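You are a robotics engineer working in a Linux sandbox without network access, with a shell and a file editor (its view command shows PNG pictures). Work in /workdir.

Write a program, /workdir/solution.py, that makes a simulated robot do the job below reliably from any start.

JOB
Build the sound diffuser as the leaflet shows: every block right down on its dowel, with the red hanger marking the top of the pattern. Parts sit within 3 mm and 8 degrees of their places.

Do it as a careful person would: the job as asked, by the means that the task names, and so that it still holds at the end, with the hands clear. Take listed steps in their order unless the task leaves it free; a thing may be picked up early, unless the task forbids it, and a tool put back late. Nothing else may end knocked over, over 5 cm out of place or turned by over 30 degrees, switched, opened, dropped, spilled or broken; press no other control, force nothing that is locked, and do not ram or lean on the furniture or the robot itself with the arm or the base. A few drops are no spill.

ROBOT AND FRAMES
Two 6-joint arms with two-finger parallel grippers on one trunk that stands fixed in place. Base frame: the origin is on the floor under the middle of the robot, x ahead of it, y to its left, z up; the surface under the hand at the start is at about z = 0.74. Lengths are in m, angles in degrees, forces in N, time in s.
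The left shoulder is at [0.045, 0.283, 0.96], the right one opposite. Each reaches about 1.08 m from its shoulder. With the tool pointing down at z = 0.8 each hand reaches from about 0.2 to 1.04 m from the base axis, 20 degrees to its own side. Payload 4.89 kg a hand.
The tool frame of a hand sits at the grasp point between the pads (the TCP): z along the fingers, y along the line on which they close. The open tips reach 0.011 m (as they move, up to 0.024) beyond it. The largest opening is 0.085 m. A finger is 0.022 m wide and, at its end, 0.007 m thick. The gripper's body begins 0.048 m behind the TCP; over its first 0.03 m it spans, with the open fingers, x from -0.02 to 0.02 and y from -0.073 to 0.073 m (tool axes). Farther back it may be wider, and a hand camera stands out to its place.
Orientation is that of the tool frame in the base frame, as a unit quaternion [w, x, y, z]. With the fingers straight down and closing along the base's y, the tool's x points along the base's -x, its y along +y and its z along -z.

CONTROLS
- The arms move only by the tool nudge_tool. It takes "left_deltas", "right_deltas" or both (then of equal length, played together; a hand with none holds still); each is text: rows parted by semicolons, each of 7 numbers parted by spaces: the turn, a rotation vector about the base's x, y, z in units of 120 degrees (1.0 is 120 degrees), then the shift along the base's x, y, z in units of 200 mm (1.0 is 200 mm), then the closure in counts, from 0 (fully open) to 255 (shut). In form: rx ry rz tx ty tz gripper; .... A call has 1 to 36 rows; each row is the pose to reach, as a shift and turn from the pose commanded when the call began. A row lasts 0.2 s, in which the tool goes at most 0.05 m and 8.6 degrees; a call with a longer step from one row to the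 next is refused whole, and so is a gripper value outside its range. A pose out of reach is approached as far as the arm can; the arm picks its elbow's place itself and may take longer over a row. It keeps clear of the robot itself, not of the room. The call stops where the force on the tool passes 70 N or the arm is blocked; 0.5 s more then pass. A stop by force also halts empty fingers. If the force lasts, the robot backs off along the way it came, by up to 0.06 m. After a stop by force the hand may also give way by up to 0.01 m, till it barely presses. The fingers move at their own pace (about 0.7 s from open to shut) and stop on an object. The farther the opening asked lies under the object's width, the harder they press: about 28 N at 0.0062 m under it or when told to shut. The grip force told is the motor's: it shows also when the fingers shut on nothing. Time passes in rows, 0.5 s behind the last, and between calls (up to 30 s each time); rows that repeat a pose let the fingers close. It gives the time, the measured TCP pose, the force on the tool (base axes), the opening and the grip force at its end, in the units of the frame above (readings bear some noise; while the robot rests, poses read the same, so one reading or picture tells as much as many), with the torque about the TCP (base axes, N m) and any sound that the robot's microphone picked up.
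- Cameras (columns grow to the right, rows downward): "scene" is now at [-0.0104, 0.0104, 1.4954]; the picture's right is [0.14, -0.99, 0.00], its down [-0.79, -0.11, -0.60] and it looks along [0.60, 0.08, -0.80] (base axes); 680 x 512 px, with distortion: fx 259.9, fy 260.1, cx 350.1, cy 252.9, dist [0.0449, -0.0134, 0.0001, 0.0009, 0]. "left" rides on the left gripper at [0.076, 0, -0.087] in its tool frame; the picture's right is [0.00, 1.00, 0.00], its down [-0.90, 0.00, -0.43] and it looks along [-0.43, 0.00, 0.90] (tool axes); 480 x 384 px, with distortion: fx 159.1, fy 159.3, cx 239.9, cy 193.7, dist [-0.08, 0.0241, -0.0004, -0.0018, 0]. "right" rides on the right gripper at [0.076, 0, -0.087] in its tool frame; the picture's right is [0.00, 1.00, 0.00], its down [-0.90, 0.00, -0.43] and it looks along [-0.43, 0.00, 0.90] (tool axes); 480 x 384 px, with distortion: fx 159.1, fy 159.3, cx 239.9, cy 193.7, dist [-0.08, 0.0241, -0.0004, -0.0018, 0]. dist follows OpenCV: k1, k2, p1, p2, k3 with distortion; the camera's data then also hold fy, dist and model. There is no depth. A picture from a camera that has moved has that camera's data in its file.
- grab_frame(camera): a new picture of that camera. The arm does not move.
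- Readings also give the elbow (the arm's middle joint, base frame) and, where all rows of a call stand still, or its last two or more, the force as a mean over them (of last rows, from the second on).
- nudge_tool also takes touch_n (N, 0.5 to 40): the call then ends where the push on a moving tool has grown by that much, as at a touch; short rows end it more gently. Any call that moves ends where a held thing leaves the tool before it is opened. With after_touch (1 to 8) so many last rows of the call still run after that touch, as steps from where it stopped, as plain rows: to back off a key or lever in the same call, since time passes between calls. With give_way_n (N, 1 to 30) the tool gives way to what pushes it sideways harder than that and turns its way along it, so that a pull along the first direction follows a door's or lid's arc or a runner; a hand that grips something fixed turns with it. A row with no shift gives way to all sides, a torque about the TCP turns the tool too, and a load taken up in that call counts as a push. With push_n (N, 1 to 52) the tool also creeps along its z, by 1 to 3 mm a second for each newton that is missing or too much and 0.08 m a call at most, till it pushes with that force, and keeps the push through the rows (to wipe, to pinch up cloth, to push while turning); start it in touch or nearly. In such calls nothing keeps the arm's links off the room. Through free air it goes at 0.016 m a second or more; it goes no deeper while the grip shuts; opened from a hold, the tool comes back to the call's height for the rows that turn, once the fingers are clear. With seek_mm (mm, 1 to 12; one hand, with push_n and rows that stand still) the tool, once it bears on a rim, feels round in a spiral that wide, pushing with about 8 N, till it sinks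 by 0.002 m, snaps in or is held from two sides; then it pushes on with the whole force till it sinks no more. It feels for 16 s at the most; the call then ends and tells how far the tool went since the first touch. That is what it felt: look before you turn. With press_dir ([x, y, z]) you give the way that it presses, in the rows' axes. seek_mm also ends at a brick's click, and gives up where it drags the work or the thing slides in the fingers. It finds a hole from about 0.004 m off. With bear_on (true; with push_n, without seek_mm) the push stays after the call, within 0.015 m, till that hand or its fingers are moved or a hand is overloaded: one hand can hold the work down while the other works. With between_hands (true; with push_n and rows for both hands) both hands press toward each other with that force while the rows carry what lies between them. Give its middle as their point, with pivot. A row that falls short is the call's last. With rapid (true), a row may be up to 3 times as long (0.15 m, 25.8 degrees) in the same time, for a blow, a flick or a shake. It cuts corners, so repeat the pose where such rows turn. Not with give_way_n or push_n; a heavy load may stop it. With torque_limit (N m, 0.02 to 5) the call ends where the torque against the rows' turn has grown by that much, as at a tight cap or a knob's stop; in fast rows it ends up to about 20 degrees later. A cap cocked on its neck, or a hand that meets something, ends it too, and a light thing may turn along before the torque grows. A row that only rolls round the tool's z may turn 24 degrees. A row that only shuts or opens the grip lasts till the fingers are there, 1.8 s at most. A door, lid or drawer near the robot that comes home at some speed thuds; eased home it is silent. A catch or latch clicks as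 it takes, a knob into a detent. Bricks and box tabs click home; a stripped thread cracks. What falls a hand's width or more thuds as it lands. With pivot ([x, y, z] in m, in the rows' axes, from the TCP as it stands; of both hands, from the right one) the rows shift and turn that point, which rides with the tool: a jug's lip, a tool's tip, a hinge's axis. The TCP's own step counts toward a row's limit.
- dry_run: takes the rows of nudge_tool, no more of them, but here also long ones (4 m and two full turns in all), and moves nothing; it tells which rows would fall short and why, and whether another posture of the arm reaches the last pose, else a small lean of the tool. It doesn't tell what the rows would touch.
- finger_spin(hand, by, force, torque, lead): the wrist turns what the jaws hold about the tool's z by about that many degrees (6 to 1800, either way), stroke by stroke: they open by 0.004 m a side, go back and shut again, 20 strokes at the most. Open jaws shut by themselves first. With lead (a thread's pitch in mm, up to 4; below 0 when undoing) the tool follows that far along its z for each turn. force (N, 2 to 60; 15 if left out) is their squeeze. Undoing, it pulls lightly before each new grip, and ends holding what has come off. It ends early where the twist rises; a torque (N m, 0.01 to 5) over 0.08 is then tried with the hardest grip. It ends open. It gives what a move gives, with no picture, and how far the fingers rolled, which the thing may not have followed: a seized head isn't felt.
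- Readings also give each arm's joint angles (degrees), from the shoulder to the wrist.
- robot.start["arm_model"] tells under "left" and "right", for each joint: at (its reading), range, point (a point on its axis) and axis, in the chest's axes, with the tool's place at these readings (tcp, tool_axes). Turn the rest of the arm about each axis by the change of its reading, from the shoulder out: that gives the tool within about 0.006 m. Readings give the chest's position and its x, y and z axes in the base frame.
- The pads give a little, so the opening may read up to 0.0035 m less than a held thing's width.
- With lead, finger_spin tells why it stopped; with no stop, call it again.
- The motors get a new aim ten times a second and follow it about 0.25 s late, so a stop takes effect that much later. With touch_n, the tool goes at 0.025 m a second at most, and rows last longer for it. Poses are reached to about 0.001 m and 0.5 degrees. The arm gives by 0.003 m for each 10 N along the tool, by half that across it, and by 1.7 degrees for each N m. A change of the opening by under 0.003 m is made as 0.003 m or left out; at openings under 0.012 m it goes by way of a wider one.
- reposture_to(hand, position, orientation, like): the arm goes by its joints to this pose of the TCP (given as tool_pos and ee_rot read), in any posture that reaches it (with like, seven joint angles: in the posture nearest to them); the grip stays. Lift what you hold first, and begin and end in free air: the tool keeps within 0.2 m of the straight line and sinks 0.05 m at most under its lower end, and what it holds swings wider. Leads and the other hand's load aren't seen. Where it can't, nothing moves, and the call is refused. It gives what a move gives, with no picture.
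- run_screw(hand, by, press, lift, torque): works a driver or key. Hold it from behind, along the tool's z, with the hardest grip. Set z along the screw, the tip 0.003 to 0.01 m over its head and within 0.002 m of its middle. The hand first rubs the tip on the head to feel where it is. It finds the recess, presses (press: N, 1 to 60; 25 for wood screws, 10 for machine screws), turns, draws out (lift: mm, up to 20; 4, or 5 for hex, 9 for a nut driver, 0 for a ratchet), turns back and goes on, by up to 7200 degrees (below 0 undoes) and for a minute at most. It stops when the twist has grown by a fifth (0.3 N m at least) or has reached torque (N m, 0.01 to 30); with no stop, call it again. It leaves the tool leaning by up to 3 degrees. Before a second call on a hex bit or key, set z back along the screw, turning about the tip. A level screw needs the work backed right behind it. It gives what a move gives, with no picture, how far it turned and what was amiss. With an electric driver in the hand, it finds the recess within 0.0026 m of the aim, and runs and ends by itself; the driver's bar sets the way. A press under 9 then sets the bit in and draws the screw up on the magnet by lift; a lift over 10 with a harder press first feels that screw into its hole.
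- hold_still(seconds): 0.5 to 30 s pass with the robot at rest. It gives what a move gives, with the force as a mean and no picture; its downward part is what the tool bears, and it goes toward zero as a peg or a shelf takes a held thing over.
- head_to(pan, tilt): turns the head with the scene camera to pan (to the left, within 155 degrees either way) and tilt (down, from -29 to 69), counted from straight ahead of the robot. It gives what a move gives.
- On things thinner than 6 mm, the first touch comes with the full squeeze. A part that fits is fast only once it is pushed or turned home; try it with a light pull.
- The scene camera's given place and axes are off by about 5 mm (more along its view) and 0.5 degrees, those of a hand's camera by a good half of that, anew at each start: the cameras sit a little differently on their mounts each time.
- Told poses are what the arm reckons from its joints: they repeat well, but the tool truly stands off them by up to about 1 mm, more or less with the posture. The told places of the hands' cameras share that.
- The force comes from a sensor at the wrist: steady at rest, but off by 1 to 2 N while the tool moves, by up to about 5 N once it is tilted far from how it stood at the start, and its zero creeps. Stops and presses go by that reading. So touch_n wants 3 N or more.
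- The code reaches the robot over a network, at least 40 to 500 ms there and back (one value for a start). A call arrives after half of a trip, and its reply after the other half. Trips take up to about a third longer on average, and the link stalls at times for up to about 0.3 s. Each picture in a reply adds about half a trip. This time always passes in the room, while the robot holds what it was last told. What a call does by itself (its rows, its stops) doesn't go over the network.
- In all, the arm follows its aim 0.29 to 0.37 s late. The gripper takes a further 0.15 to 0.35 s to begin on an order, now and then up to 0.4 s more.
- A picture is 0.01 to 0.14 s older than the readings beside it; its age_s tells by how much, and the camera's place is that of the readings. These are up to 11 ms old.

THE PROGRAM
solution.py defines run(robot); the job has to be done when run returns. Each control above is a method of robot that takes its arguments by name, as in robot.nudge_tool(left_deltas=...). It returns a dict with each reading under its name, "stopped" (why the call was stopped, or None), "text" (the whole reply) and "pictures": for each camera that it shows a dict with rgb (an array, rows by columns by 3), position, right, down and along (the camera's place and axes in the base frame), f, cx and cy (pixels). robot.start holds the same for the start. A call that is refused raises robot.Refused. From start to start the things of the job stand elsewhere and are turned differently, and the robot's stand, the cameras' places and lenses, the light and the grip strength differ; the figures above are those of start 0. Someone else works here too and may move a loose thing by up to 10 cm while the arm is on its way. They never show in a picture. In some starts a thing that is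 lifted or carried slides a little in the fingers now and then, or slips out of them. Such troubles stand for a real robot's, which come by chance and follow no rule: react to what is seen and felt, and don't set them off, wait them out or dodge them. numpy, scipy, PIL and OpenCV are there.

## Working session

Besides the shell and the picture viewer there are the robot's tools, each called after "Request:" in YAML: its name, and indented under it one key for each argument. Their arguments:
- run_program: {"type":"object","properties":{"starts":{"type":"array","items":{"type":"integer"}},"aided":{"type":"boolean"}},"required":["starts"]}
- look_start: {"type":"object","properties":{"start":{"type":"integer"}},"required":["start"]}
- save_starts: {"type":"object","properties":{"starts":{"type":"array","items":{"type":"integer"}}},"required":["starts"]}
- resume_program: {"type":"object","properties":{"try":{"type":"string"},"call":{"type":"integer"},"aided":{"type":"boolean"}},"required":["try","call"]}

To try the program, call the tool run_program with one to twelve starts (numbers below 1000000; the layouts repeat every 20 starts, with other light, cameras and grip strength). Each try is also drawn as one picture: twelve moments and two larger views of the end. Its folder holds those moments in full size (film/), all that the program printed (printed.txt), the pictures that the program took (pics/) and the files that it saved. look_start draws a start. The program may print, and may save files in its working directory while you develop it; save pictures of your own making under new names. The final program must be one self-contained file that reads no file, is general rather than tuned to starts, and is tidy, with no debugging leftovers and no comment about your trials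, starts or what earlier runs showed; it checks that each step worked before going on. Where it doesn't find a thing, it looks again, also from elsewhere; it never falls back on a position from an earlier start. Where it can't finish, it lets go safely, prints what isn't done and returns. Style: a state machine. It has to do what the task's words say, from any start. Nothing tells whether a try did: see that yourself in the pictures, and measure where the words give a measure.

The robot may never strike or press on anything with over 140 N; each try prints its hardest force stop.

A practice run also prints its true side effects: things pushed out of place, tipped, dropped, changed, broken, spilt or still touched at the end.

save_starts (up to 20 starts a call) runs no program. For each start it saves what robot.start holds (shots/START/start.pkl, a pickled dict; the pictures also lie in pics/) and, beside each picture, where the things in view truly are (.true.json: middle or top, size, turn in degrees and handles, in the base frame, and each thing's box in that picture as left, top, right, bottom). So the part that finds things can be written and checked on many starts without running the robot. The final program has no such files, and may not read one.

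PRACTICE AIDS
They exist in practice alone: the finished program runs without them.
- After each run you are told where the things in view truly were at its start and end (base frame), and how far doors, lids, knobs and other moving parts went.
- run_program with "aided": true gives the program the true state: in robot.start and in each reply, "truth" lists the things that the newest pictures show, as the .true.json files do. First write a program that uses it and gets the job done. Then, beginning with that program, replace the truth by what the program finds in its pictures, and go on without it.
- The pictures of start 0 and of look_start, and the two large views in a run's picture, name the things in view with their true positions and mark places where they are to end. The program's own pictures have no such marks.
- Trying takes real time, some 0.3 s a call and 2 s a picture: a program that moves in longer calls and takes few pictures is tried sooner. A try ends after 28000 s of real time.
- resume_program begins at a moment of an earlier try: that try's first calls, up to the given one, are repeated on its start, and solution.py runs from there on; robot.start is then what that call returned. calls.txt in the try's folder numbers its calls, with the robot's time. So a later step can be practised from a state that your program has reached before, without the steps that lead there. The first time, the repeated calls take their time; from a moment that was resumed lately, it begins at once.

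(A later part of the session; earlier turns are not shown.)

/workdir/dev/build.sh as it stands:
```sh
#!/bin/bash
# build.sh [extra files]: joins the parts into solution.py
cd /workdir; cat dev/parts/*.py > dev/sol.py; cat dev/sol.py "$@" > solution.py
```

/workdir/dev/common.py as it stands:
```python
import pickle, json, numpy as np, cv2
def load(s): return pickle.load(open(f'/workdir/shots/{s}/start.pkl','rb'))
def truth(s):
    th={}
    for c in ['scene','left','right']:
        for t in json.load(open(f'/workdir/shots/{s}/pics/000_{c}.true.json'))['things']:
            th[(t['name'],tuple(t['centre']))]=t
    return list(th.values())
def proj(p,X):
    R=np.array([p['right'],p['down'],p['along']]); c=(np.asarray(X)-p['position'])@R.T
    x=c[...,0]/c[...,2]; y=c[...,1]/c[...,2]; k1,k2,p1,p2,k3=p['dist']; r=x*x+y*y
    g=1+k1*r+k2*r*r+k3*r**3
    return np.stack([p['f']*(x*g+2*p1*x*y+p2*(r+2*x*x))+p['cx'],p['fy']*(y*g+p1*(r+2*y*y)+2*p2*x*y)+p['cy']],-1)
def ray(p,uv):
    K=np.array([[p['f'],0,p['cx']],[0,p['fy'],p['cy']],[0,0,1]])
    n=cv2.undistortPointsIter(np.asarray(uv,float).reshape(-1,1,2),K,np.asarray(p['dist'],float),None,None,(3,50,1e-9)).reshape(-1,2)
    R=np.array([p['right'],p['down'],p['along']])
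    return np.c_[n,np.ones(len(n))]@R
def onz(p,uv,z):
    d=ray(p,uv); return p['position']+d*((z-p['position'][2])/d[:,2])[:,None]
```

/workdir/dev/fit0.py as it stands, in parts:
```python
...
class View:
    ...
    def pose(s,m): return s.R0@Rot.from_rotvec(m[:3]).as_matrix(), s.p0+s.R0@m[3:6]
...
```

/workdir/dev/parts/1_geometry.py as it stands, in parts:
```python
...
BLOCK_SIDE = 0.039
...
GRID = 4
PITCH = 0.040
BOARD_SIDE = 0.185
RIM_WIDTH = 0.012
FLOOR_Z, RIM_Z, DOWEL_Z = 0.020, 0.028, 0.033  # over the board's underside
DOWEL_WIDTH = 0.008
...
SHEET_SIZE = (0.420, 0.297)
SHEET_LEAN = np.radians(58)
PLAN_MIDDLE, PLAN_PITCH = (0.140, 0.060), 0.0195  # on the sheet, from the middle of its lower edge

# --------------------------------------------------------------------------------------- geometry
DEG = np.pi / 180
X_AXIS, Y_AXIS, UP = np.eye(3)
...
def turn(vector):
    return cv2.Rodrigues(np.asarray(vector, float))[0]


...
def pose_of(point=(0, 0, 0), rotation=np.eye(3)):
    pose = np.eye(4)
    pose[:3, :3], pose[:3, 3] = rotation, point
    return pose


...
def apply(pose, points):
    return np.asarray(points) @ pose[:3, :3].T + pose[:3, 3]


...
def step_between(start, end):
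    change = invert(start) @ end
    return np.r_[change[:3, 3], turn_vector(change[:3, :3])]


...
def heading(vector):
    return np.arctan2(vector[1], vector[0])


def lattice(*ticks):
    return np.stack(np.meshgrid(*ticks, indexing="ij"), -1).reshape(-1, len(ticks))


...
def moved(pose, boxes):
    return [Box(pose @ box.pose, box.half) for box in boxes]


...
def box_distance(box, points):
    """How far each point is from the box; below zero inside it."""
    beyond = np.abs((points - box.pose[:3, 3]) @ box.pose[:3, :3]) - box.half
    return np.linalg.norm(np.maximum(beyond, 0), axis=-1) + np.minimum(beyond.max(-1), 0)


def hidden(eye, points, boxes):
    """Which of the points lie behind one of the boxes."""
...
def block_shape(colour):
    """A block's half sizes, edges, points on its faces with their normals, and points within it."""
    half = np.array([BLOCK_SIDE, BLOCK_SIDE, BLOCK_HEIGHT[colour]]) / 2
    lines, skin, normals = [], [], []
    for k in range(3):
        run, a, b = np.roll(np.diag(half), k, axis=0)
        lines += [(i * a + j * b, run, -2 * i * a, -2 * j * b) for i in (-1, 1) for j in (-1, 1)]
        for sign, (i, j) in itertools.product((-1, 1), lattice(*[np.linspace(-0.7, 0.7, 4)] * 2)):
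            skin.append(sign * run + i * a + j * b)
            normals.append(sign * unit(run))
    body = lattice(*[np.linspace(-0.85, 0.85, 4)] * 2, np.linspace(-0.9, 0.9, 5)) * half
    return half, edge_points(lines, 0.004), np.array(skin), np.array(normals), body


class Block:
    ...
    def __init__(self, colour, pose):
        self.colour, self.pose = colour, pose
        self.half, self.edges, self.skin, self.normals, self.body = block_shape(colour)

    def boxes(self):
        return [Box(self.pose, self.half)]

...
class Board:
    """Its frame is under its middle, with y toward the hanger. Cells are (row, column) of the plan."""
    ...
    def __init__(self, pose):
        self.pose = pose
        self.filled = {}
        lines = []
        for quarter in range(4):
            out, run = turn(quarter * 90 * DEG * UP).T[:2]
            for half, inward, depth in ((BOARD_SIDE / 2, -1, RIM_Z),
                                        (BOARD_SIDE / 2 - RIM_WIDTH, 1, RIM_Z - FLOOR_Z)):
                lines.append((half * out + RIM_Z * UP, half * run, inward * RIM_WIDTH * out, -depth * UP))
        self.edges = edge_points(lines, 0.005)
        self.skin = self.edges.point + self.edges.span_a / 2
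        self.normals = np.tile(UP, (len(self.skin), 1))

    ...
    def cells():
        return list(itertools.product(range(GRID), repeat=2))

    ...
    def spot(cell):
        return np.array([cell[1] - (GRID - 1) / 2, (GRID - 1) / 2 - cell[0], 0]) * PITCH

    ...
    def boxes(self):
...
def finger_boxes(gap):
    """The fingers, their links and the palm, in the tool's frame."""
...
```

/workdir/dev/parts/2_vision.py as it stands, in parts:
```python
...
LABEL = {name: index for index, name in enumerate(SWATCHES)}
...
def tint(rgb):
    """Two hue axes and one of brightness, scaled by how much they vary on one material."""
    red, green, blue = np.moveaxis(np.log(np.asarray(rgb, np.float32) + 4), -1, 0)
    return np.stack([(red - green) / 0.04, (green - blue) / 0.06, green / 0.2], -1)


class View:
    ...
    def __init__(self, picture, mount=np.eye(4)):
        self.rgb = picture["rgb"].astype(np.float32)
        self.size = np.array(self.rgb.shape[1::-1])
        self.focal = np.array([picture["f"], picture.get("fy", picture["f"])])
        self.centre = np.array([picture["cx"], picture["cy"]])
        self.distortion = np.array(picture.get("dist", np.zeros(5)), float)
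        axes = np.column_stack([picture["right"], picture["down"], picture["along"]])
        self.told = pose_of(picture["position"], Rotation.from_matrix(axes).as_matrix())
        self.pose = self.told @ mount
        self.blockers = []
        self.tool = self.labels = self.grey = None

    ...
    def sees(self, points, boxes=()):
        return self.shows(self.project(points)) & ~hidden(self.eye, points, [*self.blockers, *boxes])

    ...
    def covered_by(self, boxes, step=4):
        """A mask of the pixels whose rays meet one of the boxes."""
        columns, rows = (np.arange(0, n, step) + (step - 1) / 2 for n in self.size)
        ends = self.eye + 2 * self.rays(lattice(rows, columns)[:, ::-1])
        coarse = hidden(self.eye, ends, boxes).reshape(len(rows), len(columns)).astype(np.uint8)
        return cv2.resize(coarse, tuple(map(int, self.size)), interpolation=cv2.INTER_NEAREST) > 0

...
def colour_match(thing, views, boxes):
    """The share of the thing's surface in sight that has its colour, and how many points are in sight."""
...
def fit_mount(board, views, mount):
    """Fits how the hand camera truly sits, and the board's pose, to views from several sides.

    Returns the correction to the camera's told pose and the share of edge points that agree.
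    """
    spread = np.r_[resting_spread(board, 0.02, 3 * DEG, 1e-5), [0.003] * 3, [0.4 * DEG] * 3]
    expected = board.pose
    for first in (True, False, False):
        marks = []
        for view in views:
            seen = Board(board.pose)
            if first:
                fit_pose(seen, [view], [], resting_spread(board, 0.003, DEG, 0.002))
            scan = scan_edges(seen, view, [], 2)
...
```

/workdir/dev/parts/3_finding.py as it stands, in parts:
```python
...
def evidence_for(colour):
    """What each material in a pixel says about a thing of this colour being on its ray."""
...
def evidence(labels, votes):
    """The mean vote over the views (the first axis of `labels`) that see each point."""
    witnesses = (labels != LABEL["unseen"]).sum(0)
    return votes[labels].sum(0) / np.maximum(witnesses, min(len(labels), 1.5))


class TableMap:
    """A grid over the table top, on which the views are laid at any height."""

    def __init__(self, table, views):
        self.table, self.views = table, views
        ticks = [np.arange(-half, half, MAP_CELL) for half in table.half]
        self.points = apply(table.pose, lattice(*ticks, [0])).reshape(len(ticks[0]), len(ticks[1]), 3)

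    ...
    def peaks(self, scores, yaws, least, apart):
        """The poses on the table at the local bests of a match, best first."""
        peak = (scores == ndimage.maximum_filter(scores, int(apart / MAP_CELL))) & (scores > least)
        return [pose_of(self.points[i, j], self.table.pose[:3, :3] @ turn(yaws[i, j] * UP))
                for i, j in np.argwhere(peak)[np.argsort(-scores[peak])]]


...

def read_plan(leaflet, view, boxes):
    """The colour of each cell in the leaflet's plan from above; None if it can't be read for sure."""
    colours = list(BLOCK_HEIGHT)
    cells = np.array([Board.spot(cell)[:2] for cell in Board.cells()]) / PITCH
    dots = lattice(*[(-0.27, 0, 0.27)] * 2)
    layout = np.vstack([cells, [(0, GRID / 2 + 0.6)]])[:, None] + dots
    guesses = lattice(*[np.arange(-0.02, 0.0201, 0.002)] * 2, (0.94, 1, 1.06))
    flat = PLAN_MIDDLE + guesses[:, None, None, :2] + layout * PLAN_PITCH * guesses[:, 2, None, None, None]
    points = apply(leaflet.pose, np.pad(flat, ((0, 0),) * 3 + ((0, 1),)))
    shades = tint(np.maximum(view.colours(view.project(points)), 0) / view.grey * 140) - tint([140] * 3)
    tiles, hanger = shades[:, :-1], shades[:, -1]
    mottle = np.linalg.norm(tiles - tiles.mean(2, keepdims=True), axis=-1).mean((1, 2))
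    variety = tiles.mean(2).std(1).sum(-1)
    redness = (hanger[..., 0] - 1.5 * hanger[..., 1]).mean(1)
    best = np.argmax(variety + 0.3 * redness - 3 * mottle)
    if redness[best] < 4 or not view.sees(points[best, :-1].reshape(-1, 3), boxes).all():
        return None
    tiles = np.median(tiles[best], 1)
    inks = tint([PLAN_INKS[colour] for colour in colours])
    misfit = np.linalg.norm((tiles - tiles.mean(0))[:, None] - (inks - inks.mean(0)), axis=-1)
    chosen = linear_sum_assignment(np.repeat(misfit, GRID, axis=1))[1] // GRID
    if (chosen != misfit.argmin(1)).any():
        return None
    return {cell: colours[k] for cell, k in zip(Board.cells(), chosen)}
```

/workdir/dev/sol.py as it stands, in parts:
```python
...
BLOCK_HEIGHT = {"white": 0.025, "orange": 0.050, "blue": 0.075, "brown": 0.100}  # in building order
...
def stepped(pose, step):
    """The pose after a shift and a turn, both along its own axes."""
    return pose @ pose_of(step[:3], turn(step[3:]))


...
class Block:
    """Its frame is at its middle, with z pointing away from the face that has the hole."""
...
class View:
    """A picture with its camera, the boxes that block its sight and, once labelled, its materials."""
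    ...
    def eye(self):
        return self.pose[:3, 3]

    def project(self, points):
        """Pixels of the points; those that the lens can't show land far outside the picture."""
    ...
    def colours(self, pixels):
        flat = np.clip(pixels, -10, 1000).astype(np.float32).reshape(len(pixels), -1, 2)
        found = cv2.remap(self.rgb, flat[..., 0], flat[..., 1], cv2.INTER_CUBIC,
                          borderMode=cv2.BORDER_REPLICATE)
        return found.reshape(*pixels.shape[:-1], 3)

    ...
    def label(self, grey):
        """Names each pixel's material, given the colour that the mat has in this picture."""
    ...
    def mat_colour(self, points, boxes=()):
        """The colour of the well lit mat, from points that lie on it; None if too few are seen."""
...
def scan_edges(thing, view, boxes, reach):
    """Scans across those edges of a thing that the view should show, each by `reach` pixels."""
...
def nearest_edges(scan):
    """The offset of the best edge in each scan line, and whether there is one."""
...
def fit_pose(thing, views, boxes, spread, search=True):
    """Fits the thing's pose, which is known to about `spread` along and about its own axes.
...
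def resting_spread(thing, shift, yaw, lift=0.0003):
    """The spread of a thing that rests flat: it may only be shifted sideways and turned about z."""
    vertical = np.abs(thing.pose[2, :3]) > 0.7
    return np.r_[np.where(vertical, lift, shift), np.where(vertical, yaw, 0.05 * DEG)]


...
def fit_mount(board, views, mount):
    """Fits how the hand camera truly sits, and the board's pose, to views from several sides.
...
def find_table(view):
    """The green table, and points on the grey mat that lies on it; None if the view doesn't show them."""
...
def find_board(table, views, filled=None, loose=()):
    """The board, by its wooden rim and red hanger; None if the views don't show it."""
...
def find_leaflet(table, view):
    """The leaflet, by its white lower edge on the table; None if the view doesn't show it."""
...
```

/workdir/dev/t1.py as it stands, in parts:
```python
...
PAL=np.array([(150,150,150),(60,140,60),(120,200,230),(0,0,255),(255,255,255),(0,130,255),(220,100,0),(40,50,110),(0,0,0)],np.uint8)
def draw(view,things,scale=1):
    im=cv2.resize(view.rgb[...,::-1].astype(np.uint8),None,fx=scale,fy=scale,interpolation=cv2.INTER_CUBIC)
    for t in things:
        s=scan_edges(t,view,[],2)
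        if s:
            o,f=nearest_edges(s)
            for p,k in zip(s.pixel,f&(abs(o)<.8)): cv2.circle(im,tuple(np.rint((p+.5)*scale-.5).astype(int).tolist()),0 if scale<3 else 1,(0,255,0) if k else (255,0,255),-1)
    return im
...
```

View /workdir/start0/pics/000_scene.png

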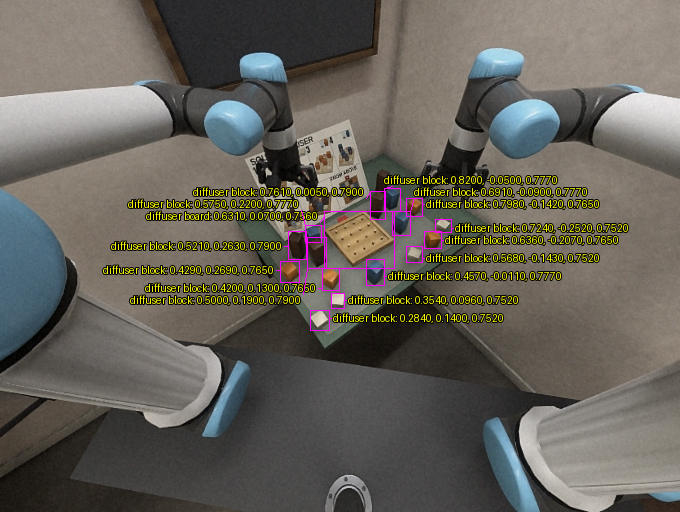

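```bash
cd /workdir; cat dev/coll.py; ls runs/007_start3 runs/007_start3/pics; python3 -c "
import json
d=json.load(open('shots/0/pics/000_scene.true.json'));print(d.keys());print(json.dumps(d['things'][:3]))"
```

```text
def run(robot):
    b=Bot(robot); th=robot.start['truth']
    bd=[t for t in th if 'board' in t['name']][0]; a=np.radians(bd['yaw']); c=np.array(bd['centre'])-rz(a)@[0,.014,0]; c[2]=0
    b.move('left',[0.30,0.52,1.12],tag='leftaway')
    b.move('right',[0.45,-0.3,1.1],tag='rightaway'); b.look('scene','scene')
    U=np.array([1,-1,0])/2**.5; V=np.array([1,1,0])/2**.5
    def shot(p,yaw,tag,pitch=0):
        b.move('right',p,down(yaw,pitch),hold=2,tag=tag); b.look('right',tag)
    shot(c+U*.2+V*.04+[0,0,1.03],45,'survey')
    shot(c+V*.04+[0,0,1.05],45,'survey')
    shot(c-U*.18+V*.04+[0,0,1.03],45,'survey')
    shot(c-V*.03+[0,0,.93],45,'leaf',-25)
    shot(c+[0,0,.90],45,'cal')
    shot(c+U*.02+[0,0,.90],-45,'cal')
    shot(c-V*.04+[0,0,.95],-125,'cal')
    shot(c+[0,0,.98],-45,'cal')
    shot(c+[0,0,.98],45,'cal')
    shot(c-U*.02+[0,0,.90],135,'cal')
    b.save()
runs/007_start3:
calls.txt
film
film.png
log.pkl
pics
printed.txt
solution.py

runs/007_start3/pics:
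000_left.json
000_left.png
000_right.json
000_right.png
000_scene.json
000_scene.png
003_scene.json
003_scene.png
005_right.json
005_right.png
008_right.json
008_right.png
010_right.json
010_right.png
012_right.json
012_right.png
015_right.json
015_right.png
018_right.json
018_right.png
020_right.json
020_right.png
023_right.json
023_right.png
025_right.json
025_right.png
028_right.json
028_right.png
dict_keys(['time_s', 'things'])
[{"name": "diffuser board", "centre": [0.631, 0.07, 0.756], "size": [0.185, 0.213, 0.033], "yaw": -47.0, "tilt": 0, "foot_top_z": [0.74, 0.773], "box": [324, 211, 394, 268]}, {"name": "diffuser block", "centre": [0.354, 0.096, 0.752], "size": [0.039, 0.039, 0.025], "yaw": -179.0, "tilt": 0, "foot_top_z": [0.74, 0.765], "box": [331, 293, 344, 308]}, {"name": "diffuser block", "centre": [0.724, -0.252, 0.752], "size": [0.039, 0.039, 0.025], "yaw": 57.0, "tilt": 0, "foot_top_z": [0.74, 0.765], "box": [435, 219, 451, 232]}]
```

```bash
cd /workdir; sed -i 's/SHEET_LEAN = np.radians(58)/SHEET_LEAN = np.radians(60)/' dev/parts/1_geometry.py; dev/build.sh
cat > dev/logs.py <<'EOF'
import sys,time,pickle; sys.path.insert(0,'/workdir/dev')
from common import load,truth
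from sol import *
from t1 import draw,PAL
def views(run):
    log=pickle.load(open(f'/workdir/runs/{run}/log.pkl','rb')); out=[]; last=None
    for tag,rep in log:
        if 'right_tool_pos' in rep: last=rep
        for c,p in (rep.get('pictures') or {}).items():
            v=View(p); v.tag=tag; v.cam=c; v.rep=last
            if c=='right':
                q=last['right_ee_rot']; v.tool=pose_of(last['right_tool_pos'],Rotation.from_quat([*q[1:],q[0]]).as_matrix())
                v.blockers=moved(v.tool,finger_boxes(last['right_finger_gap']))
            out.append(v)
    return out
EOF
cat > dev/t2.py <<'EOF'
from logs import *
ims=[];plans=[]
for s in (3,8,7,5,11,1):
    vs=views(f'007_start{s}'); sc=vs[0]; table,mat=find_table(sc); b=find_board(table,[sc]); lf=find_leaflet(table,sc)
    hv=vs[1:]
    for v in hv:
        g=v.mat_colour(mat,b.boxes()); 
        if g is None: print('nogrey',v.tag); g=last
        v.label(g); last=g
    b=find_board(table,[hv[1]]); 
    cal=[v for v in hv if v.tag=='cal']
    th=truth(s)[0]; c=np.array(th['centre'])-turn(th['yaw']*DEG*UP)@[0,.014,0]
    for sub in (cal+hv[:3],cal,[cal[0],cal[1],cal[5]],[cal[0],cal[1],hv[1]],hv[:3]+cal[:2]):
        t0=time.time()
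        for v in hv: v.pose=v.told
        bb=Board(b.pose); m,sup=fit_mount(bb,sub,np.eye(4)); st=step_between(np.eye(4),m)
        print(s,len(sub),(st[:3]*1e3).round(2),(st[3:]/DEG).round(2),round(sup,2),((bb.pose[:2,3]-c[:2])*1e3).round(1),round(heading(bb.pose[:3,0])/DEG-th['yaw'],1),'%.1fs'%(time.time()-t0))
        if len(sub)==9: M=m
    for v in hv: v.pose=v.told@M
    v=[v for v in hv if v.tag=='leaf'][0]; p0=lf.pose
    r=fit_pose(lf,[v,hv[1]],[],[0.012,0.012,0.012,DEG,DEG,1.5*DEG]); print('leaf',r,(step_between(p0,lf.pose)*1e3).round(),lf.pose[2,3].round(4),np.arcsin(lf.pose[2,1])/DEG)
    ims.append(draw(v,[lf,bb]))
    g=lattice(np.arange(.297,0,-.001),np.arange(-.21,.21,.001))[:,::-1]
    plans.append(v.colours(v.project(apply(lf.pose,np.c_[g,0*g[:,0]])).reshape(297,420,2)).clip(0,255)[...,::-1].astype(np.uint8))
cv2.imwrite('/workdir/pics/a.png',np.vstack([np.hstack(ims[:3]),np.hstack(ims[3:])]))
cv2.imwrite('/workdir/pics/b.png',np.vstack([np.hstack(plans[:3]),np.hstack(plans[3:])]))
EOF
cd dev; python3 t2.py
```

```text
3 9 [ 0.57 -0.54 -5.4 ] [-0.44  0.15  0.38] 0.97 [-0.  -0.8] -0.5 0.3s
3 6 [ 0.46 -0.21 -5.43] [-0.37  0.24  0.08] 1.0 [-0.  -0.8] -0.2 0.2s
3 3 [ 0.34  0.05 -5.38] [-0.3   0.29 -0.02] 1.0 [-0.1 -0.7] -0.0 0.1s
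3 3 [ 0.31 -0.18 -5.25] [-0.38  0.23  0.24] 1.0 [ 0.1 -0.8] -0.3 0.1s
3 5 [ 0.72 -0.36 -5.13] [-0.42  0.12  0.39] 0.95 [ 0.2 -0.8] -0.5 0.2s
leaf (np.float64(0.9852941176470589), 136) [-10.   4.   6.  11.  30.  -5.] 0.7456 60.926146712306675
8 9 [-0.93 -2.31 -9.59] [-0.12  0.33 -0.04] 0.95 [-0.4  0. ] -0.5 0.3s
8 6 [-1.48 -2.97 -9.46] [-0.25  0.41  0.09] 0.96 [-0.4 -0. ] -0.6 0.2s
8 3 [-0.62 -1.71 -9.38] [0.05 0.22 0.02] 0.96 [-0.4 -0.1] -0.6 0.1s
8 3 [-0.61 -2.26 -9.48] [-0.1   0.2   0.09] 0.96 [-0.3 -0.2] -0.7 0.1s
8 5 [-0.94 -1.85 -9.65] [-0.03  0.29 -0.03] 0.94 [-0.3 -0.2] -0.5 0.2s
leaf (np.float64(0.9851851851851852), 135) [-8.  7. 12. 14.  5. 10.] 0.7459 60.761397588063865
7 9 [ 3.29  1.57 -2.28] [ 0.04  0.36 -0.06] 0.99 [1.8 0.8] 0.1 0.3s
7 6 [ 3.15  1.61 -2.21] [ 0.06  0.41 -0.19] 1.0 [1.8 0.9] 0.3 0.2s
7 3 [ 3.23  1.92 -2.13] [ 0.14  0.38 -0.1 ] 1.0 [1.7 0.9] 0.2 0.1s
7 3 [ 3.46  1.61 -2.12] [0.04 0.29 0.17] 1.0 [1.9 0.9] -0.2 0.1s
7 5 [ 3.53  1.64 -2.21] [ 0.05  0.33 -0.07] 0.98 [1.9 0.9] 0.1 0.2s
leaf (np.float64(0.9736842105263158), 114) [-9.  6. 10. 11. 12.  5.] 0.7467 60.59666171036897
5 9 [ 3.07 -1.91 -1.96] [-0.54 -0.15  0.05] 0.99 [0.5 0.5] 0.0 0.3s
5 6 [ 1.91 -1.36 -1.96] [-0.42  0.12 -0.08] 1.0 [0.5 0.6] 0.2 0.2s
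5 3 [ 2.21 -0.83 -1.76] [-0.29  0.05 -0.07] 1.0 [0.5 0.5] 0.2 0.1s
5 3 [ 2.38 -1.57 -1.93] [-0.48 -0.02  0.04] 1.0 [0.5 0.5] 0.1 0.1s
5 5 [ 3.12 -1.78 -1.83] [-0.52 -0.17  0.04] 0.98 [0.6 0.5] 0.0 0.2s
leaf (np.float64(1.0), 139) [-0.  2.  5. 10. 14. -3.] 0.7462 60.7109703147065
11 9 [ 1.39 -1.94 -7.55] [-0.1   0.09  0.26] 0.95 [0.4 0.9] -0.4 0.3s
11 6 [ 1.1  -2.08 -7.48] [-0.12  0.15  0.25] 0.98 [0.4 0.9] -0.4 0.2s
11 3 [ 1.27 -1.18 -7.45] [0.09 0.12 0.14] 0.99 [0.4 0.8] -0.3 0.1s
11 3 [ 0.93 -1.73 -7.44] [-0.04  0.17  0.16] 0.99 [0.4 0.7] -0.3 0.1s
11 5 [ 1.24 -1.7  -7.5 ] [-0.04  0.08  0.26] 0.92 [0.5 0.7] -0.4 0.2s
leaf (np.float64(0.9572649572649573), 117) [-1.  3.  2.  2.  1. -1.] 0.7443 60.11572722111011
1 9 [ 0.27  1.84 -5.64] [ 0.01 -0.17 -0.16] 0.99 [-0.1 -0.1] -0.1 0.3s
1 6 [ 0.46  1.92 -5.7 ] [ 0.02 -0.22 -0.1 ] 1.0 [-0.1 -0.1] -0.2 0.2s
1 3 [ 0.22  2.31 -5.51] [ 0.12 -0.19 -0.03] 1.0 [-0.1 -0.1] -0.2 0.1s
1 3 [-0.04  2.13 -5.59] [ 0.07 -0.14 -0.02] 1.0 [-0.1 -0.2] -0.2 0.1s
1 5 [ 0.24  1.9  -5.48] [ 0.03 -0.16 -0.16] 0.98 [-0.1 -0.1] -0.1 0.2s
leaf (np.float64(1.0), 118) [-5. -1.  6.  7. 13. -5.] 0.7455 60.89175475398827
```

```bash
cd /workdir; cat > dev/t3.py <<'EOF'
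from logs import *
import sol
from scipy.optimize import least_squares
def true_blocks(s):
    out=[]
    for t in truth(s)[1:]:
        if 'block' not in t['name']: continue
        h=t['foot_top_z'][1]-.74; col=min(BLOCK_HEIGHT,key=lambda c:abs(BLOCK_HEIGHT[c]-h))
        out.append(Block(col,pose_of([*t['centre'][:2],.74+BLOCK_HEIGHT[col]/2],turn(t['yaw']*DEG*UP))))
    return out
def prep(s):
    vs=views(f'007_start{s}'); sc=vs[0]; table,mat=find_table(sc); b=find_board(table,[sc]); lf=find_leaflet(table,sc)
    hv=vs[1:]
    for v in hv: v.label(v.mat_colour(mat,b.boxes()))
    b=find_board(table,[hv[1]]); m,sup=fit_mount(b,[v for v in hv if v.tag!='leaf'],np.eye(4))
    for v in hv: v.pose=v.told@m
    fit_pose(lf,hv[1:4],[],[0.012,0.012,0.012,DEG,DEG,1.5*DEG])
    return sc,hv,table,mat,b,lf,m
if __name__=='__main__':
  for s in (3,8,7,5,11,1):
    sc,hv,table,mat,b,lf,m=prep(s); bl=true_blocks(s); things=[b]+bl
    boxes=[x for t in bl for x in t.boxes()]
    for t in bl: fit_pose(t,hv,[x for o in bl if o is not t for x in o.boxes()]+b.boxes(),resting_spread(t,.002,DEG,.004))
    print('block dz',np.round([(t.pose[2,3]-.74-t.half[2])*1e3 for t in bl],1))
    marks=[]
    for i,t in enumerate(things):
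        for v in hv:
            sn=scan_edges(t,v,[x for o in things if o is not t for x in o.boxes()],2)
            if sn:
                o,f=nearest_edges(sn); f&=abs(o)<1.2
                marks.append((i,v,sn.point[f],(sn.pixel+o[:,None]*sn.normal)[f],sn.normal[f]))
    base=[b.pose]+[pose_of([*t.pose[:2,3],.74+t.half[2]],turn(heading(t.pose[:3,0])*UP)) for t in bl]
    f0=hv[0].focal.copy(); c0=hv[0].centre.copy()
    for usef in (0,1):
      def res(x):
        M=stepped(m,x[:6]*[1e-3,1e-3,1e-3,DEG,DEG,DEG]); out=[]
        for v in hv: v.pose=v.told@M; v.focal=f0*(1+usef*x[6]/100); v.centre=c0+usef*x[11:13]
        for i,v,p,px,n in marks:
            q=x[13+3*i:16+3*i]; P=stepped(base[i],np.r_[q[0]*1e-3,q[1]*1e-3,0,0,0,q[2]*DEG]); p=p.copy()
            if i==0:
                r=abs(p[:,:2]).max(1); outer=r>.09; k=abs(p[:,:2]).argmax(1); I=np.arange(len(p))
                p[I,k]+=np.sign(p[I,k])*np.where(outer,x[8],x[9])*1e-3; p[:,2]+=x[7]*1e-3
            else: p[:,:2]*=1+x[10]/39
            out.append(((px-v.project(apply(P,p)))*n).sum(1))
        return np.r_[np.concatenate(out),x*1e-3]
      r=least_squares(res,np.zeros(13+3*len(things)),loss='cauchy',f_scale=.3); x=r.x
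      st=step_between(np.eye(4),stepped(m,x[:6]*[1e-3,1e-3,1e-3,DEG,DEG,DEG]))
      print(s,'mount',(st[:3]*1e3).round(2),(st[3:]/DEG).round(2),'f%',x[6].round(2),'c',x[11:13].round(2),'rimdz',x[7].round(2),'outer',x[8].round(2),'inner',x[9].round(2),'side',x[10].round(2),'cost',round(r.cost,1),len(r.fun),np.median(abs(r.fun)).round(3))
EOF
cd dev; time python3 t3.py
```

```text
block dz [ 0.9  0.9  1.3  0.2  1.4  0.9  2.2  0.2 -0.   0.3  0.2  0.5 -0.4 -0.5
  0.2]
3 mount [ 0.64 -0.35 -3.9 ] [-0.32  0.12  0.35] f% -0.0 c [ 0. -0.] rimdz -1.1 outer -0.17 inner 0.18 side -0.65 cost 264.3 9708 0.203
3 mount [ 0.29 -0.09 -4.55] [-0.36  0.11  0.34] f% 0.28 c [-0.26  0.29] rimdz -1.26 outer -0.18 inner 0.19 side -0.65 cost 259.8 9708 0.203
block dz [ 0.5  1.1  0.3  1.5  0.3  1.5  0.2  0.5 -0.3  0.2 -0.   0.2 -0.5  0.2
 -0. ]
8 mount [-0.82 -2.01 -8.43] [-0.01  0.3  -0.02] f% -0.0 c [ 0. -0.] rimdz -1.15 outer -0.02 inner 0.56 side -0.61 cost 286.8 9662 0.227
8 mount [-1.21 -2.41 -8.06] [ 0.1   0.27 -0.03] f% -0.12 c [-0.34 -0.54] rimdz -1.05 outer 0.0 inner 0.55 side -0.57 cost 281.7 9662 0.224
block dz [ 0.   0.   0.3  0.9 -0.2 -0.1  0.4  1.7  0.   1.2  0.6  1.7  0.9  0.8
  1.6]
7 mount [ 3.42  1.64 -0.83] [ 0.13  0.32 -0.07] f% -0.0 c [-0.  0.] rimdz -0.89 outer -0.22 inner 0.15 side -0.5 cost 206.7 10398 0.155
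7 mount [ 2.91  1.24 -0.54] [ 0.25  0.3  -0.09] f% -0.08 c [-0.4  -0.57] rimdz -0.85 outer -0.18 inner 0.15 side -0.49 cost 194.1 10398 0.147
block dz [ 0.6  0.8 -0.1  0.2  1.1  0.6  0.1  0.1  0.5 -0.1 -0.4  0.9  0.2  1.2
  0.3]
5 mount [ 2.84 -1.86 -0.37] [-0.45 -0.12  0.08] f% 0.0 c [ 0. -0.] rimdz -0.97 outer -0.33 inner 0.2 side -0.54 cost 192.6 10321 0.143
5 mount [ 2.41 -1.9  -0.46] [-0.43 -0.14  0.07] f% 0.04 c [-0.33 -0.09] rimdz -0.95 outer -0.33 inner 0.2 side -0.53 cost 187.4 10321 0.14
block dz [ 0.9  0.7  0.5  0.2 -0.4 -1.2  1.  -0.2  0.2  0.5 -0.6  0.2  0.2 -0.9
  0. ]
11 mount [ 1.47 -1.64 -6.63] [0.   0.06 0.24] f% 0.0 c [ 0. -0.] rimdz -0.83 outer -0.05 inner 0.42 side -0.67 cost 322.2 9898 0.253
11 mount [ 0.94 -1.68 -7.  ] [0.06 0.03 0.23] f% 0.17 c [-0.43 -0.18] rimdz -0.96 outer -0.0 inner 0.46 side -0.67 cost 317.1 9898 0.242
block dz [ 0.9  0.4  0.7  2.   0.1  0.8 -0.1  0.6  0.9  0.   0.2  1.   1.2  1.
  0.8]
1 mount [ 0.14  1.72 -3.85] [ 0.09 -0.16 -0.15] f% -0.0 c [0. 0.] rimdz -1.12 outer -0.33 inner 0.13 side -0.54 cost 187.4 10657 0.134
1 mount [-0.23  1.58 -3.86] [ 0.13 -0.17 -0.16] f% 0.03 c [-0.29 -0.2 ] rimdz -1.12 outer -0.32 inner 0.14 side -0.53 cost 181.9 10657 0.131
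real	1m40.976s
user	2m11.936s
sys	0m1.168s
```

View /workdir/pics/b.png

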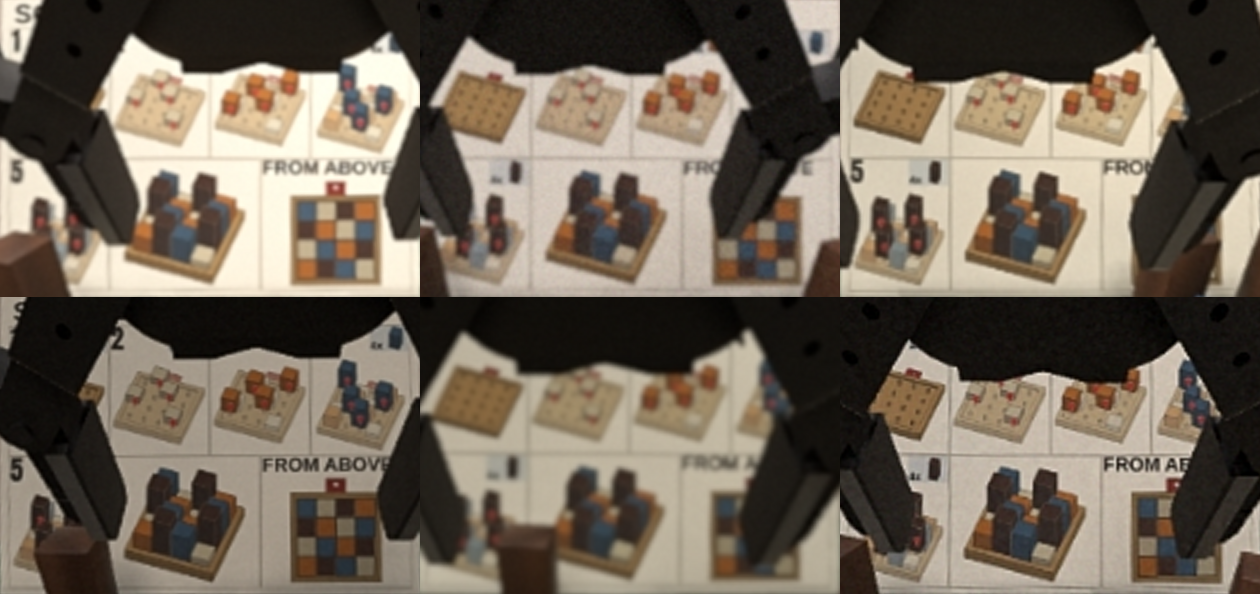

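```bash
cd /workdir; python3 - <<'EOF'
import pickle,numpy as np,cv2
for s in (0,7):
    d=pickle.load(open(f'shots/{s}/start.pkl','rb')); print([k for k in d]); 
    print(d['arm_model']['right']); print(d['chest position'],d['right_joint angles'],d['right_tool_pos'])
print(d['text'][:1500])
im=cv2.imread('pics/b.png')[...,::-1].astype(float)
plan=[['blue','white','brown','orange'],['brown','orange','white','blue'],['white','blue','orange','brown'],['orange','brown','blue','white']]
for ox,oy in((0,0),(0,297)):
    paper=im[oy+230:oy+250,ox+270:ox+285].reshape(-1,3).mean(0); print('paper',paper.round())
    for c in ('white','orange','blue','brown'):
        print(c,np.mean([im[oy+211+20*r-3:oy+211+20*r+4,ox+305+20*k-3:ox+305+20*k+4].reshape(-1,3).mean(0) for r in range(4) for k in range(4) if plan[r][k]==c],0).round())
    print('red',im[oy+191:oy+194,ox+329:ox+341].reshape(-1,3).mean(0))
EOF
```

```text
['stopped', 'text', 'clock', 'left_tool_pos', 'left_ee_rot', 'left_contact_force', 'left_ft_torque', 'left_finger_gap', 'left_gripper_force', 'left_joint angles', 'left_elbow', 'right_tool_pos', 'right_ee_rot', 'right_contact_force', 'right_ft_torque', 'right_finger_gap', 'right_gripper_force', 'right_joint angles', 'right_elbow', 'chest position', 'chest axes', 'head pan, tilt', 'pictures', 'arm_model']
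{'at': [14.15, 6.16, 0.0, 98.02, 104.19, 89.97, 14.18], 'range': [[-170.0, 170.0], [-95.0, 112.0], [0.0, 0.0], [2.0, 164.0], [-66.0, 273.0], [-170.0, 170.0], [-175.0, 175.0]], 'point': [[0.06, -0.42, 0.0], [0.0263, -0.2862, 0.0], [0.0263, -0.2862, 0.0], [0.1025, -0.4021, 0.4225], [0.4711, -0.3092, 0.3265], [0.44, -0.186, 0.3265], [0.537, -0.1615, 0.2265]], 'axis': [[0.0, 0.0, 1.0], [-0.2445, 0.9697, 0.0], [0.0, 0.0, 0.0], [-0.2445, 0.9697, 0.0], [0.2445, -0.9697, 0.0], [-0.9697, -0.2445, -0.0002], [0.0, 0.0006, -1.0]], 'slides': [False, False, False, False, False, False, False], 'tcp': [0.537, -0.1614, 0.0845], 'tool_axes': [[-1.0, 0.0005, 0.0], [0.0005, 1.0, 0.0006], [0.0, 0.0006, -1.0]]}
[-0.0001, 0.0, 0.96] [14.1, 6.2, 0.0, 98.0, 104.2, 90.0, 14.2] [0.5369, -0.1613, 1.0445]
['stopped', 'text', 'clock', 'left_tool_pos', 'left_ee_rot', 'left_contact_force', 'left_ft_torque', 'left_finger_gap', 'left_gripper_force', 'left_joint angles', 'left_elbow', 'right_tool_pos', 'right_ee_rot', 'right_contact_force', 'right_ft_torque', 'right_finger_gap', 'right_gripper_force', 'right_joint angles', 'right_elbow', 'chest position', 'chest axes', 'head pan, tilt', 'pictures', 'arm_model']
{'at': [3.28, 2.61, 0.0, 96.12, 98.87, 89.96, 3.31], 'range': [[-170.0, 170.0], [-95.0, 112.0], [0.0, 0.0], [2.0, 164.0], [-66.0, 273.0], [-170.0, 170.0], [-175.0, 175.0]], 'point': [[0.06, -0.42, 0.0], [0.0521, -0.2822, 0.0], [0.0521, -0.2822, 0.0], [0.0789, -0.4119, 0.4246], [0.4658, -0.3897, 0.365], [0.4585, -0.2629, 0.365], [0.5586, -0.2571, 0.2653]], 'axis': [[0.0, 0.0, 1.0], [-0.0572, 0.9984, 0.0], [0.0, 0.0, 0.0], [-0.0572, 0.9984, 0.0], [0.0572, -0.9984, 0.0], [-0.9984, -0.0572, -0.0023], [0.0023, 0.0008, -1.0]], 'slides': [False, False, False, False, False, False, False], 'tcp': [0.5589, -0.257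, 0.1232], 'tool_axes': [[-1.0, 0.0005, -0.0023], [0.0005, 1.0, 0.0008], [0.0023, 0.0008, -1.0]]}
[0.0, -0.0, 0.9599] [3.3, 2.6, 0.0, 96.1, 98.9, 90.0, 3.3] [0.559, -0.2569, 1.0831]
clock: 0.0
left_tool_pos: [0.6098, 0.2714, 1.0889]
left_ee_rot: [0.0, 0.0, 1.0, 0.0]
left_contact_force: [0.0, 0.0, 0.0]
left_ft_torque: [0.0, 0.0, 0.0]
left_finger_gap: 0.0853
left_gripper_force: 0.0
left_joint angles: [1.5, 8.7, 0.0, 88.5, 97.2, 90.0, 1.5]
left_elbow: [0.1242, 0.4109, 1.3802]
right_tool_pos: [0.559, -0.2569, 1.0831]
right_ee_rot: [0.001, 0.0, 1.0, 0.0]
right_contact_force: [0.0, 0.0, 0.0]
right_ft_torque: [0.0, 0.0, 0.0]
right_finger_gap: 0.0853
right_gripper_force: 0.1
right_joint angles: [3.3, 2.6, 0.0, 96.1, 98.9, 90.0, 3.3]
right_elbow: [0.0789, -0.4121, 1.3852]
chest position: [0.0, -0.0, 0.9599]
chest axes: [[1.0, 0.0, 0.0], [0.0, 1.0, 0.0], [0.0, 0.0, 1.0]]
head pan, tilt: [2.1, 52.9]
paper [254. 249. 228.]
white [200. 182. 148.]
orange [186. 112.  57.]
blue [ 82. 100. 115.]
brown [86. 62. 52.]
red [148.05555556  76.11111111  59.27777778]
paper [164. 152. 137.]
white [111.  99.  79.]
orange [101.  57.  27.]
blue [40. 51. 60.]
brown [43. 30. 25.]
red [81.05555556 34.97222222 26.88888889]
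```

```bash
cd /workdir; python3 - <<'EOF'
import re
p='dev/parts/1_geometry.py'; s=open(p).read()
s=s.replace('FLOOR_Z, RIM_Z, DOWEL_Z = 0.020, 0.028, 0.033','FLOOR_Z, RIM_Z, DOWEL_Z = 0.020, 0.027, 0.033')
s=s.replace('''PLAN_MIDDLE, PLAN_PITCH = (0.140, 0.060), 0.0195  # on the sheet, from the middle of its lower edge
''','''PLAN_MIDDLE, PLAN_PITCH = (0.125, 0.057), 0.020  # on the sheet, from the middle of its lower edge
PLAN_INKS = {"white": (135, 130, 115), "orange": (123, 75, 39), "blue": (49, 67, 88), "brown": (52, 39, 36)}
BEVEL = 0.00025  # edges are eased, so they show this far inside the faces
''')
s=s.replace('''        run, a, b = np.roll(np.diag(half), k, axis=0)''','''        run, a, b = np.roll(np.diag(half - BEVEL), k, axis=0)''')
s=s.replace('''            for half, inward, depth in ((BOARD_SIDE / 2, -1, RIM_Z),
                                        (BOARD_SIDE / 2 - RIM_WIDTH, 1, RIM_Z - FLOOR_Z)):''','''            for half, inward, depth in ((BOARD_SIDE / 2 - BEVEL, -1, RIM_Z),
                                        (BOARD_SIDE / 2 - RIM_WIDTH + BEVEL, 1, RIM_Z - FLOOR_Z)):''')
open(p,'w').write(s)
p='dev/parts/2_vision.py'; s=open(p).read()
s=s.replace('''self.centre = np.array([picture["cx"], picture["cy"]])''','''self.centre = np.array([picture["cx"], picture["cy"]]) - 0.5''')
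s=s.replace('''[0.003] * 3, [0.4 * DEG] * 3]''','''0.003, 0.003, 0.006, [0.4 * DEG] * 3]''')
open(p,'w').write(s)
p='dev/parts/3_finding.py'; s=open(p).read()
i=s.index('def read_plan')
s=s[:i]+'''def plan_points(leaflet, shifts=np.zeros((1, 2))):
    """Dots on each tile of the leaflet's plan and, last, on its hanger; one set for each shift."""
    tiles = np.array([Board.spot(cell)[:2] for cell in Board.cells()]) / PITCH
    dots = np.vstack([tiles, [(0, GRID / 2 + 0.55)]])[:, None] + lattice(*[(-0.27, 0, 0.27)] * 2)
    flat = PLAN_MIDDLE + shifts[:, None, None] + dots * PLAN_PITCH
    return apply(leaflet.pose, np.pad(flat, ((0, 0),) * 3 + ((0, 1),)))


def read_plan(leaflet, view, boxes):
    """The colour of each cell in the leaflet's plan from above; None if it can't be read for sure."""
    points = plan_points(leaflet, lattice(*[np.arange(-0.02, 0.0201, 0.001)] * 2))
    shades = tint(np.maximum(view.colours(view.project(points)), 0))
    shades -= shades[:, :-1].mean((1, 2), keepdims=True)
    tiles, hanger = shades[:, :-1], shades[:, -1]
    inks = tint(list(PLAN_INKS.values()))
    misfit = np.linalg.norm(tiles[..., None, :] - (inks - inks.mean(0)), axis=-1).mean(2)
    redness = (hanger[..., 0] - 1.5 * hanger[..., 1]).mean(1)
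    best = np.argmin(misfit.min(2).mean(1) - 0.05 * redness)
    chosen = linear_sum_assignment(np.repeat(misfit[best], GRID, axis=1))[1] // GRID
    first, second = np.sort(misfit[best], axis=1)[:, :2].T
    if (redness[best] < 4 or (chosen != misfit[best].argmin(1)).any() or (first > 0.75 * second).any()
            or not view.sees(points[best].reshape(-1, 3), boxes).all()):
        return None
    return {cell: list(PLAN_INKS)[k] for cell, k in zip(Board.cells(), chosen)}


def boxes_of(things, without=None):
    return [box for thing in things if thing is not without for box in thing.boxes()]


def overlap(block, boxes):
    """How deep the block's core reaches into the boxes."""
    core = apply(block.pose, block.body)
    return max([-box_distance(box, core).min() for box in boxes], default=-1.0)


def resting_guesses(table, views, colours, boxes):
    """Blocks that might stand or lie on the table, judged by the colours in the views."""
    grid = TableMap(table, views, boxes)
    heights = np.array([0.004, 0.012, 0.021, 0.034, 0.046, 0.070, 0.094])
    labels = [grid.labels(height) for height in heights]
    guesses = []
    for colour in colours:
        layers = np.array([evidence(layer, evidence_for(colour)) for layer in labels])
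        length = BLOCK_HEIGHT[colour]
        for height, size, tipped in ((length, (BLOCK_SIDE, BLOCK_SIDE), 0),
                                     (BLOCK_SIDE, (length, BLOCK_SIDE), 90 * DEG)):
            within = layers[heights < height]
            solid = (within.min(0) + within.mean(0)) / 2
            parts = [(solid, 1.5, (0, 0), size), (solid, -0.7, (0, 0), np.add(size, 0.016))]
            yaws = np.arange(0, 180 if tipped else 90, 7.5) * DEG
            for pose in grid.peaks(*grid.match(parts, yaws), 0.3, 0.03)[:2 * GRID]:
                guesses.append(Block(colour, pose @ pose_of(height / 2 * UP, turn(tipped * Y_AXIS))))
    return guesses


def block_merit(block, views, boxes, spread):
    """Fits a block to the views and tells, from 0 to 1, how well they bear it out."""
    support, count = fit_pose(block, views, boxes, spread)
    match, _ = colour_match(block, views, boxes)
    return support * match * min(1.0, count / 25)


def find_blocks(table, views, wanted, known):
    """Up to `wanted[colour]` blocks of each colour that rest on the table beside the known things."""
    boxes = boxes_of(known)
    merits = {}
    for block in resting_guesses(table, views, [colour for colour in wanted if wanted[colour]], boxes):
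        if overlap(block, boxes) < 0.003:
            merits[block] = block_merit(block, views, boxes, resting_spread(block, 0.003, 6 * DEG))
    found = []
    while merits:
        best = max(merits, key=merits.get)
        if merits.pop(best) < 0.4:
            break
        if sum(block.colour == best.colour for block in found) == wanted[best.colour]:
            continue
        found.append(best)
        boxes += best.boxes()
        for block in list(merits):
            if overlap(block, best.boxes()) > 0:
                del merits[block]
            elif any(hidden(view.eye, apply(block.pose, block.body), best.boxes()).any() for view in views):
                merits[block] = block_merit(block, views, boxes, resting_spread(block, 0.002, 4 * DEG))
    return found

'''
s=s.replace('''    def __init__(self, table, views):
        self.table, self.views = table, views
''','''    def __init__(self, table, views, boxes=()):
        self.table, self.views = table, views
        self.images = [np.where(view.covered_by(boxes), LABEL["unseen"], view.labels) for view in views]
''')
open(p,'w').write(s)
EOF
```

```text
(no output)
```

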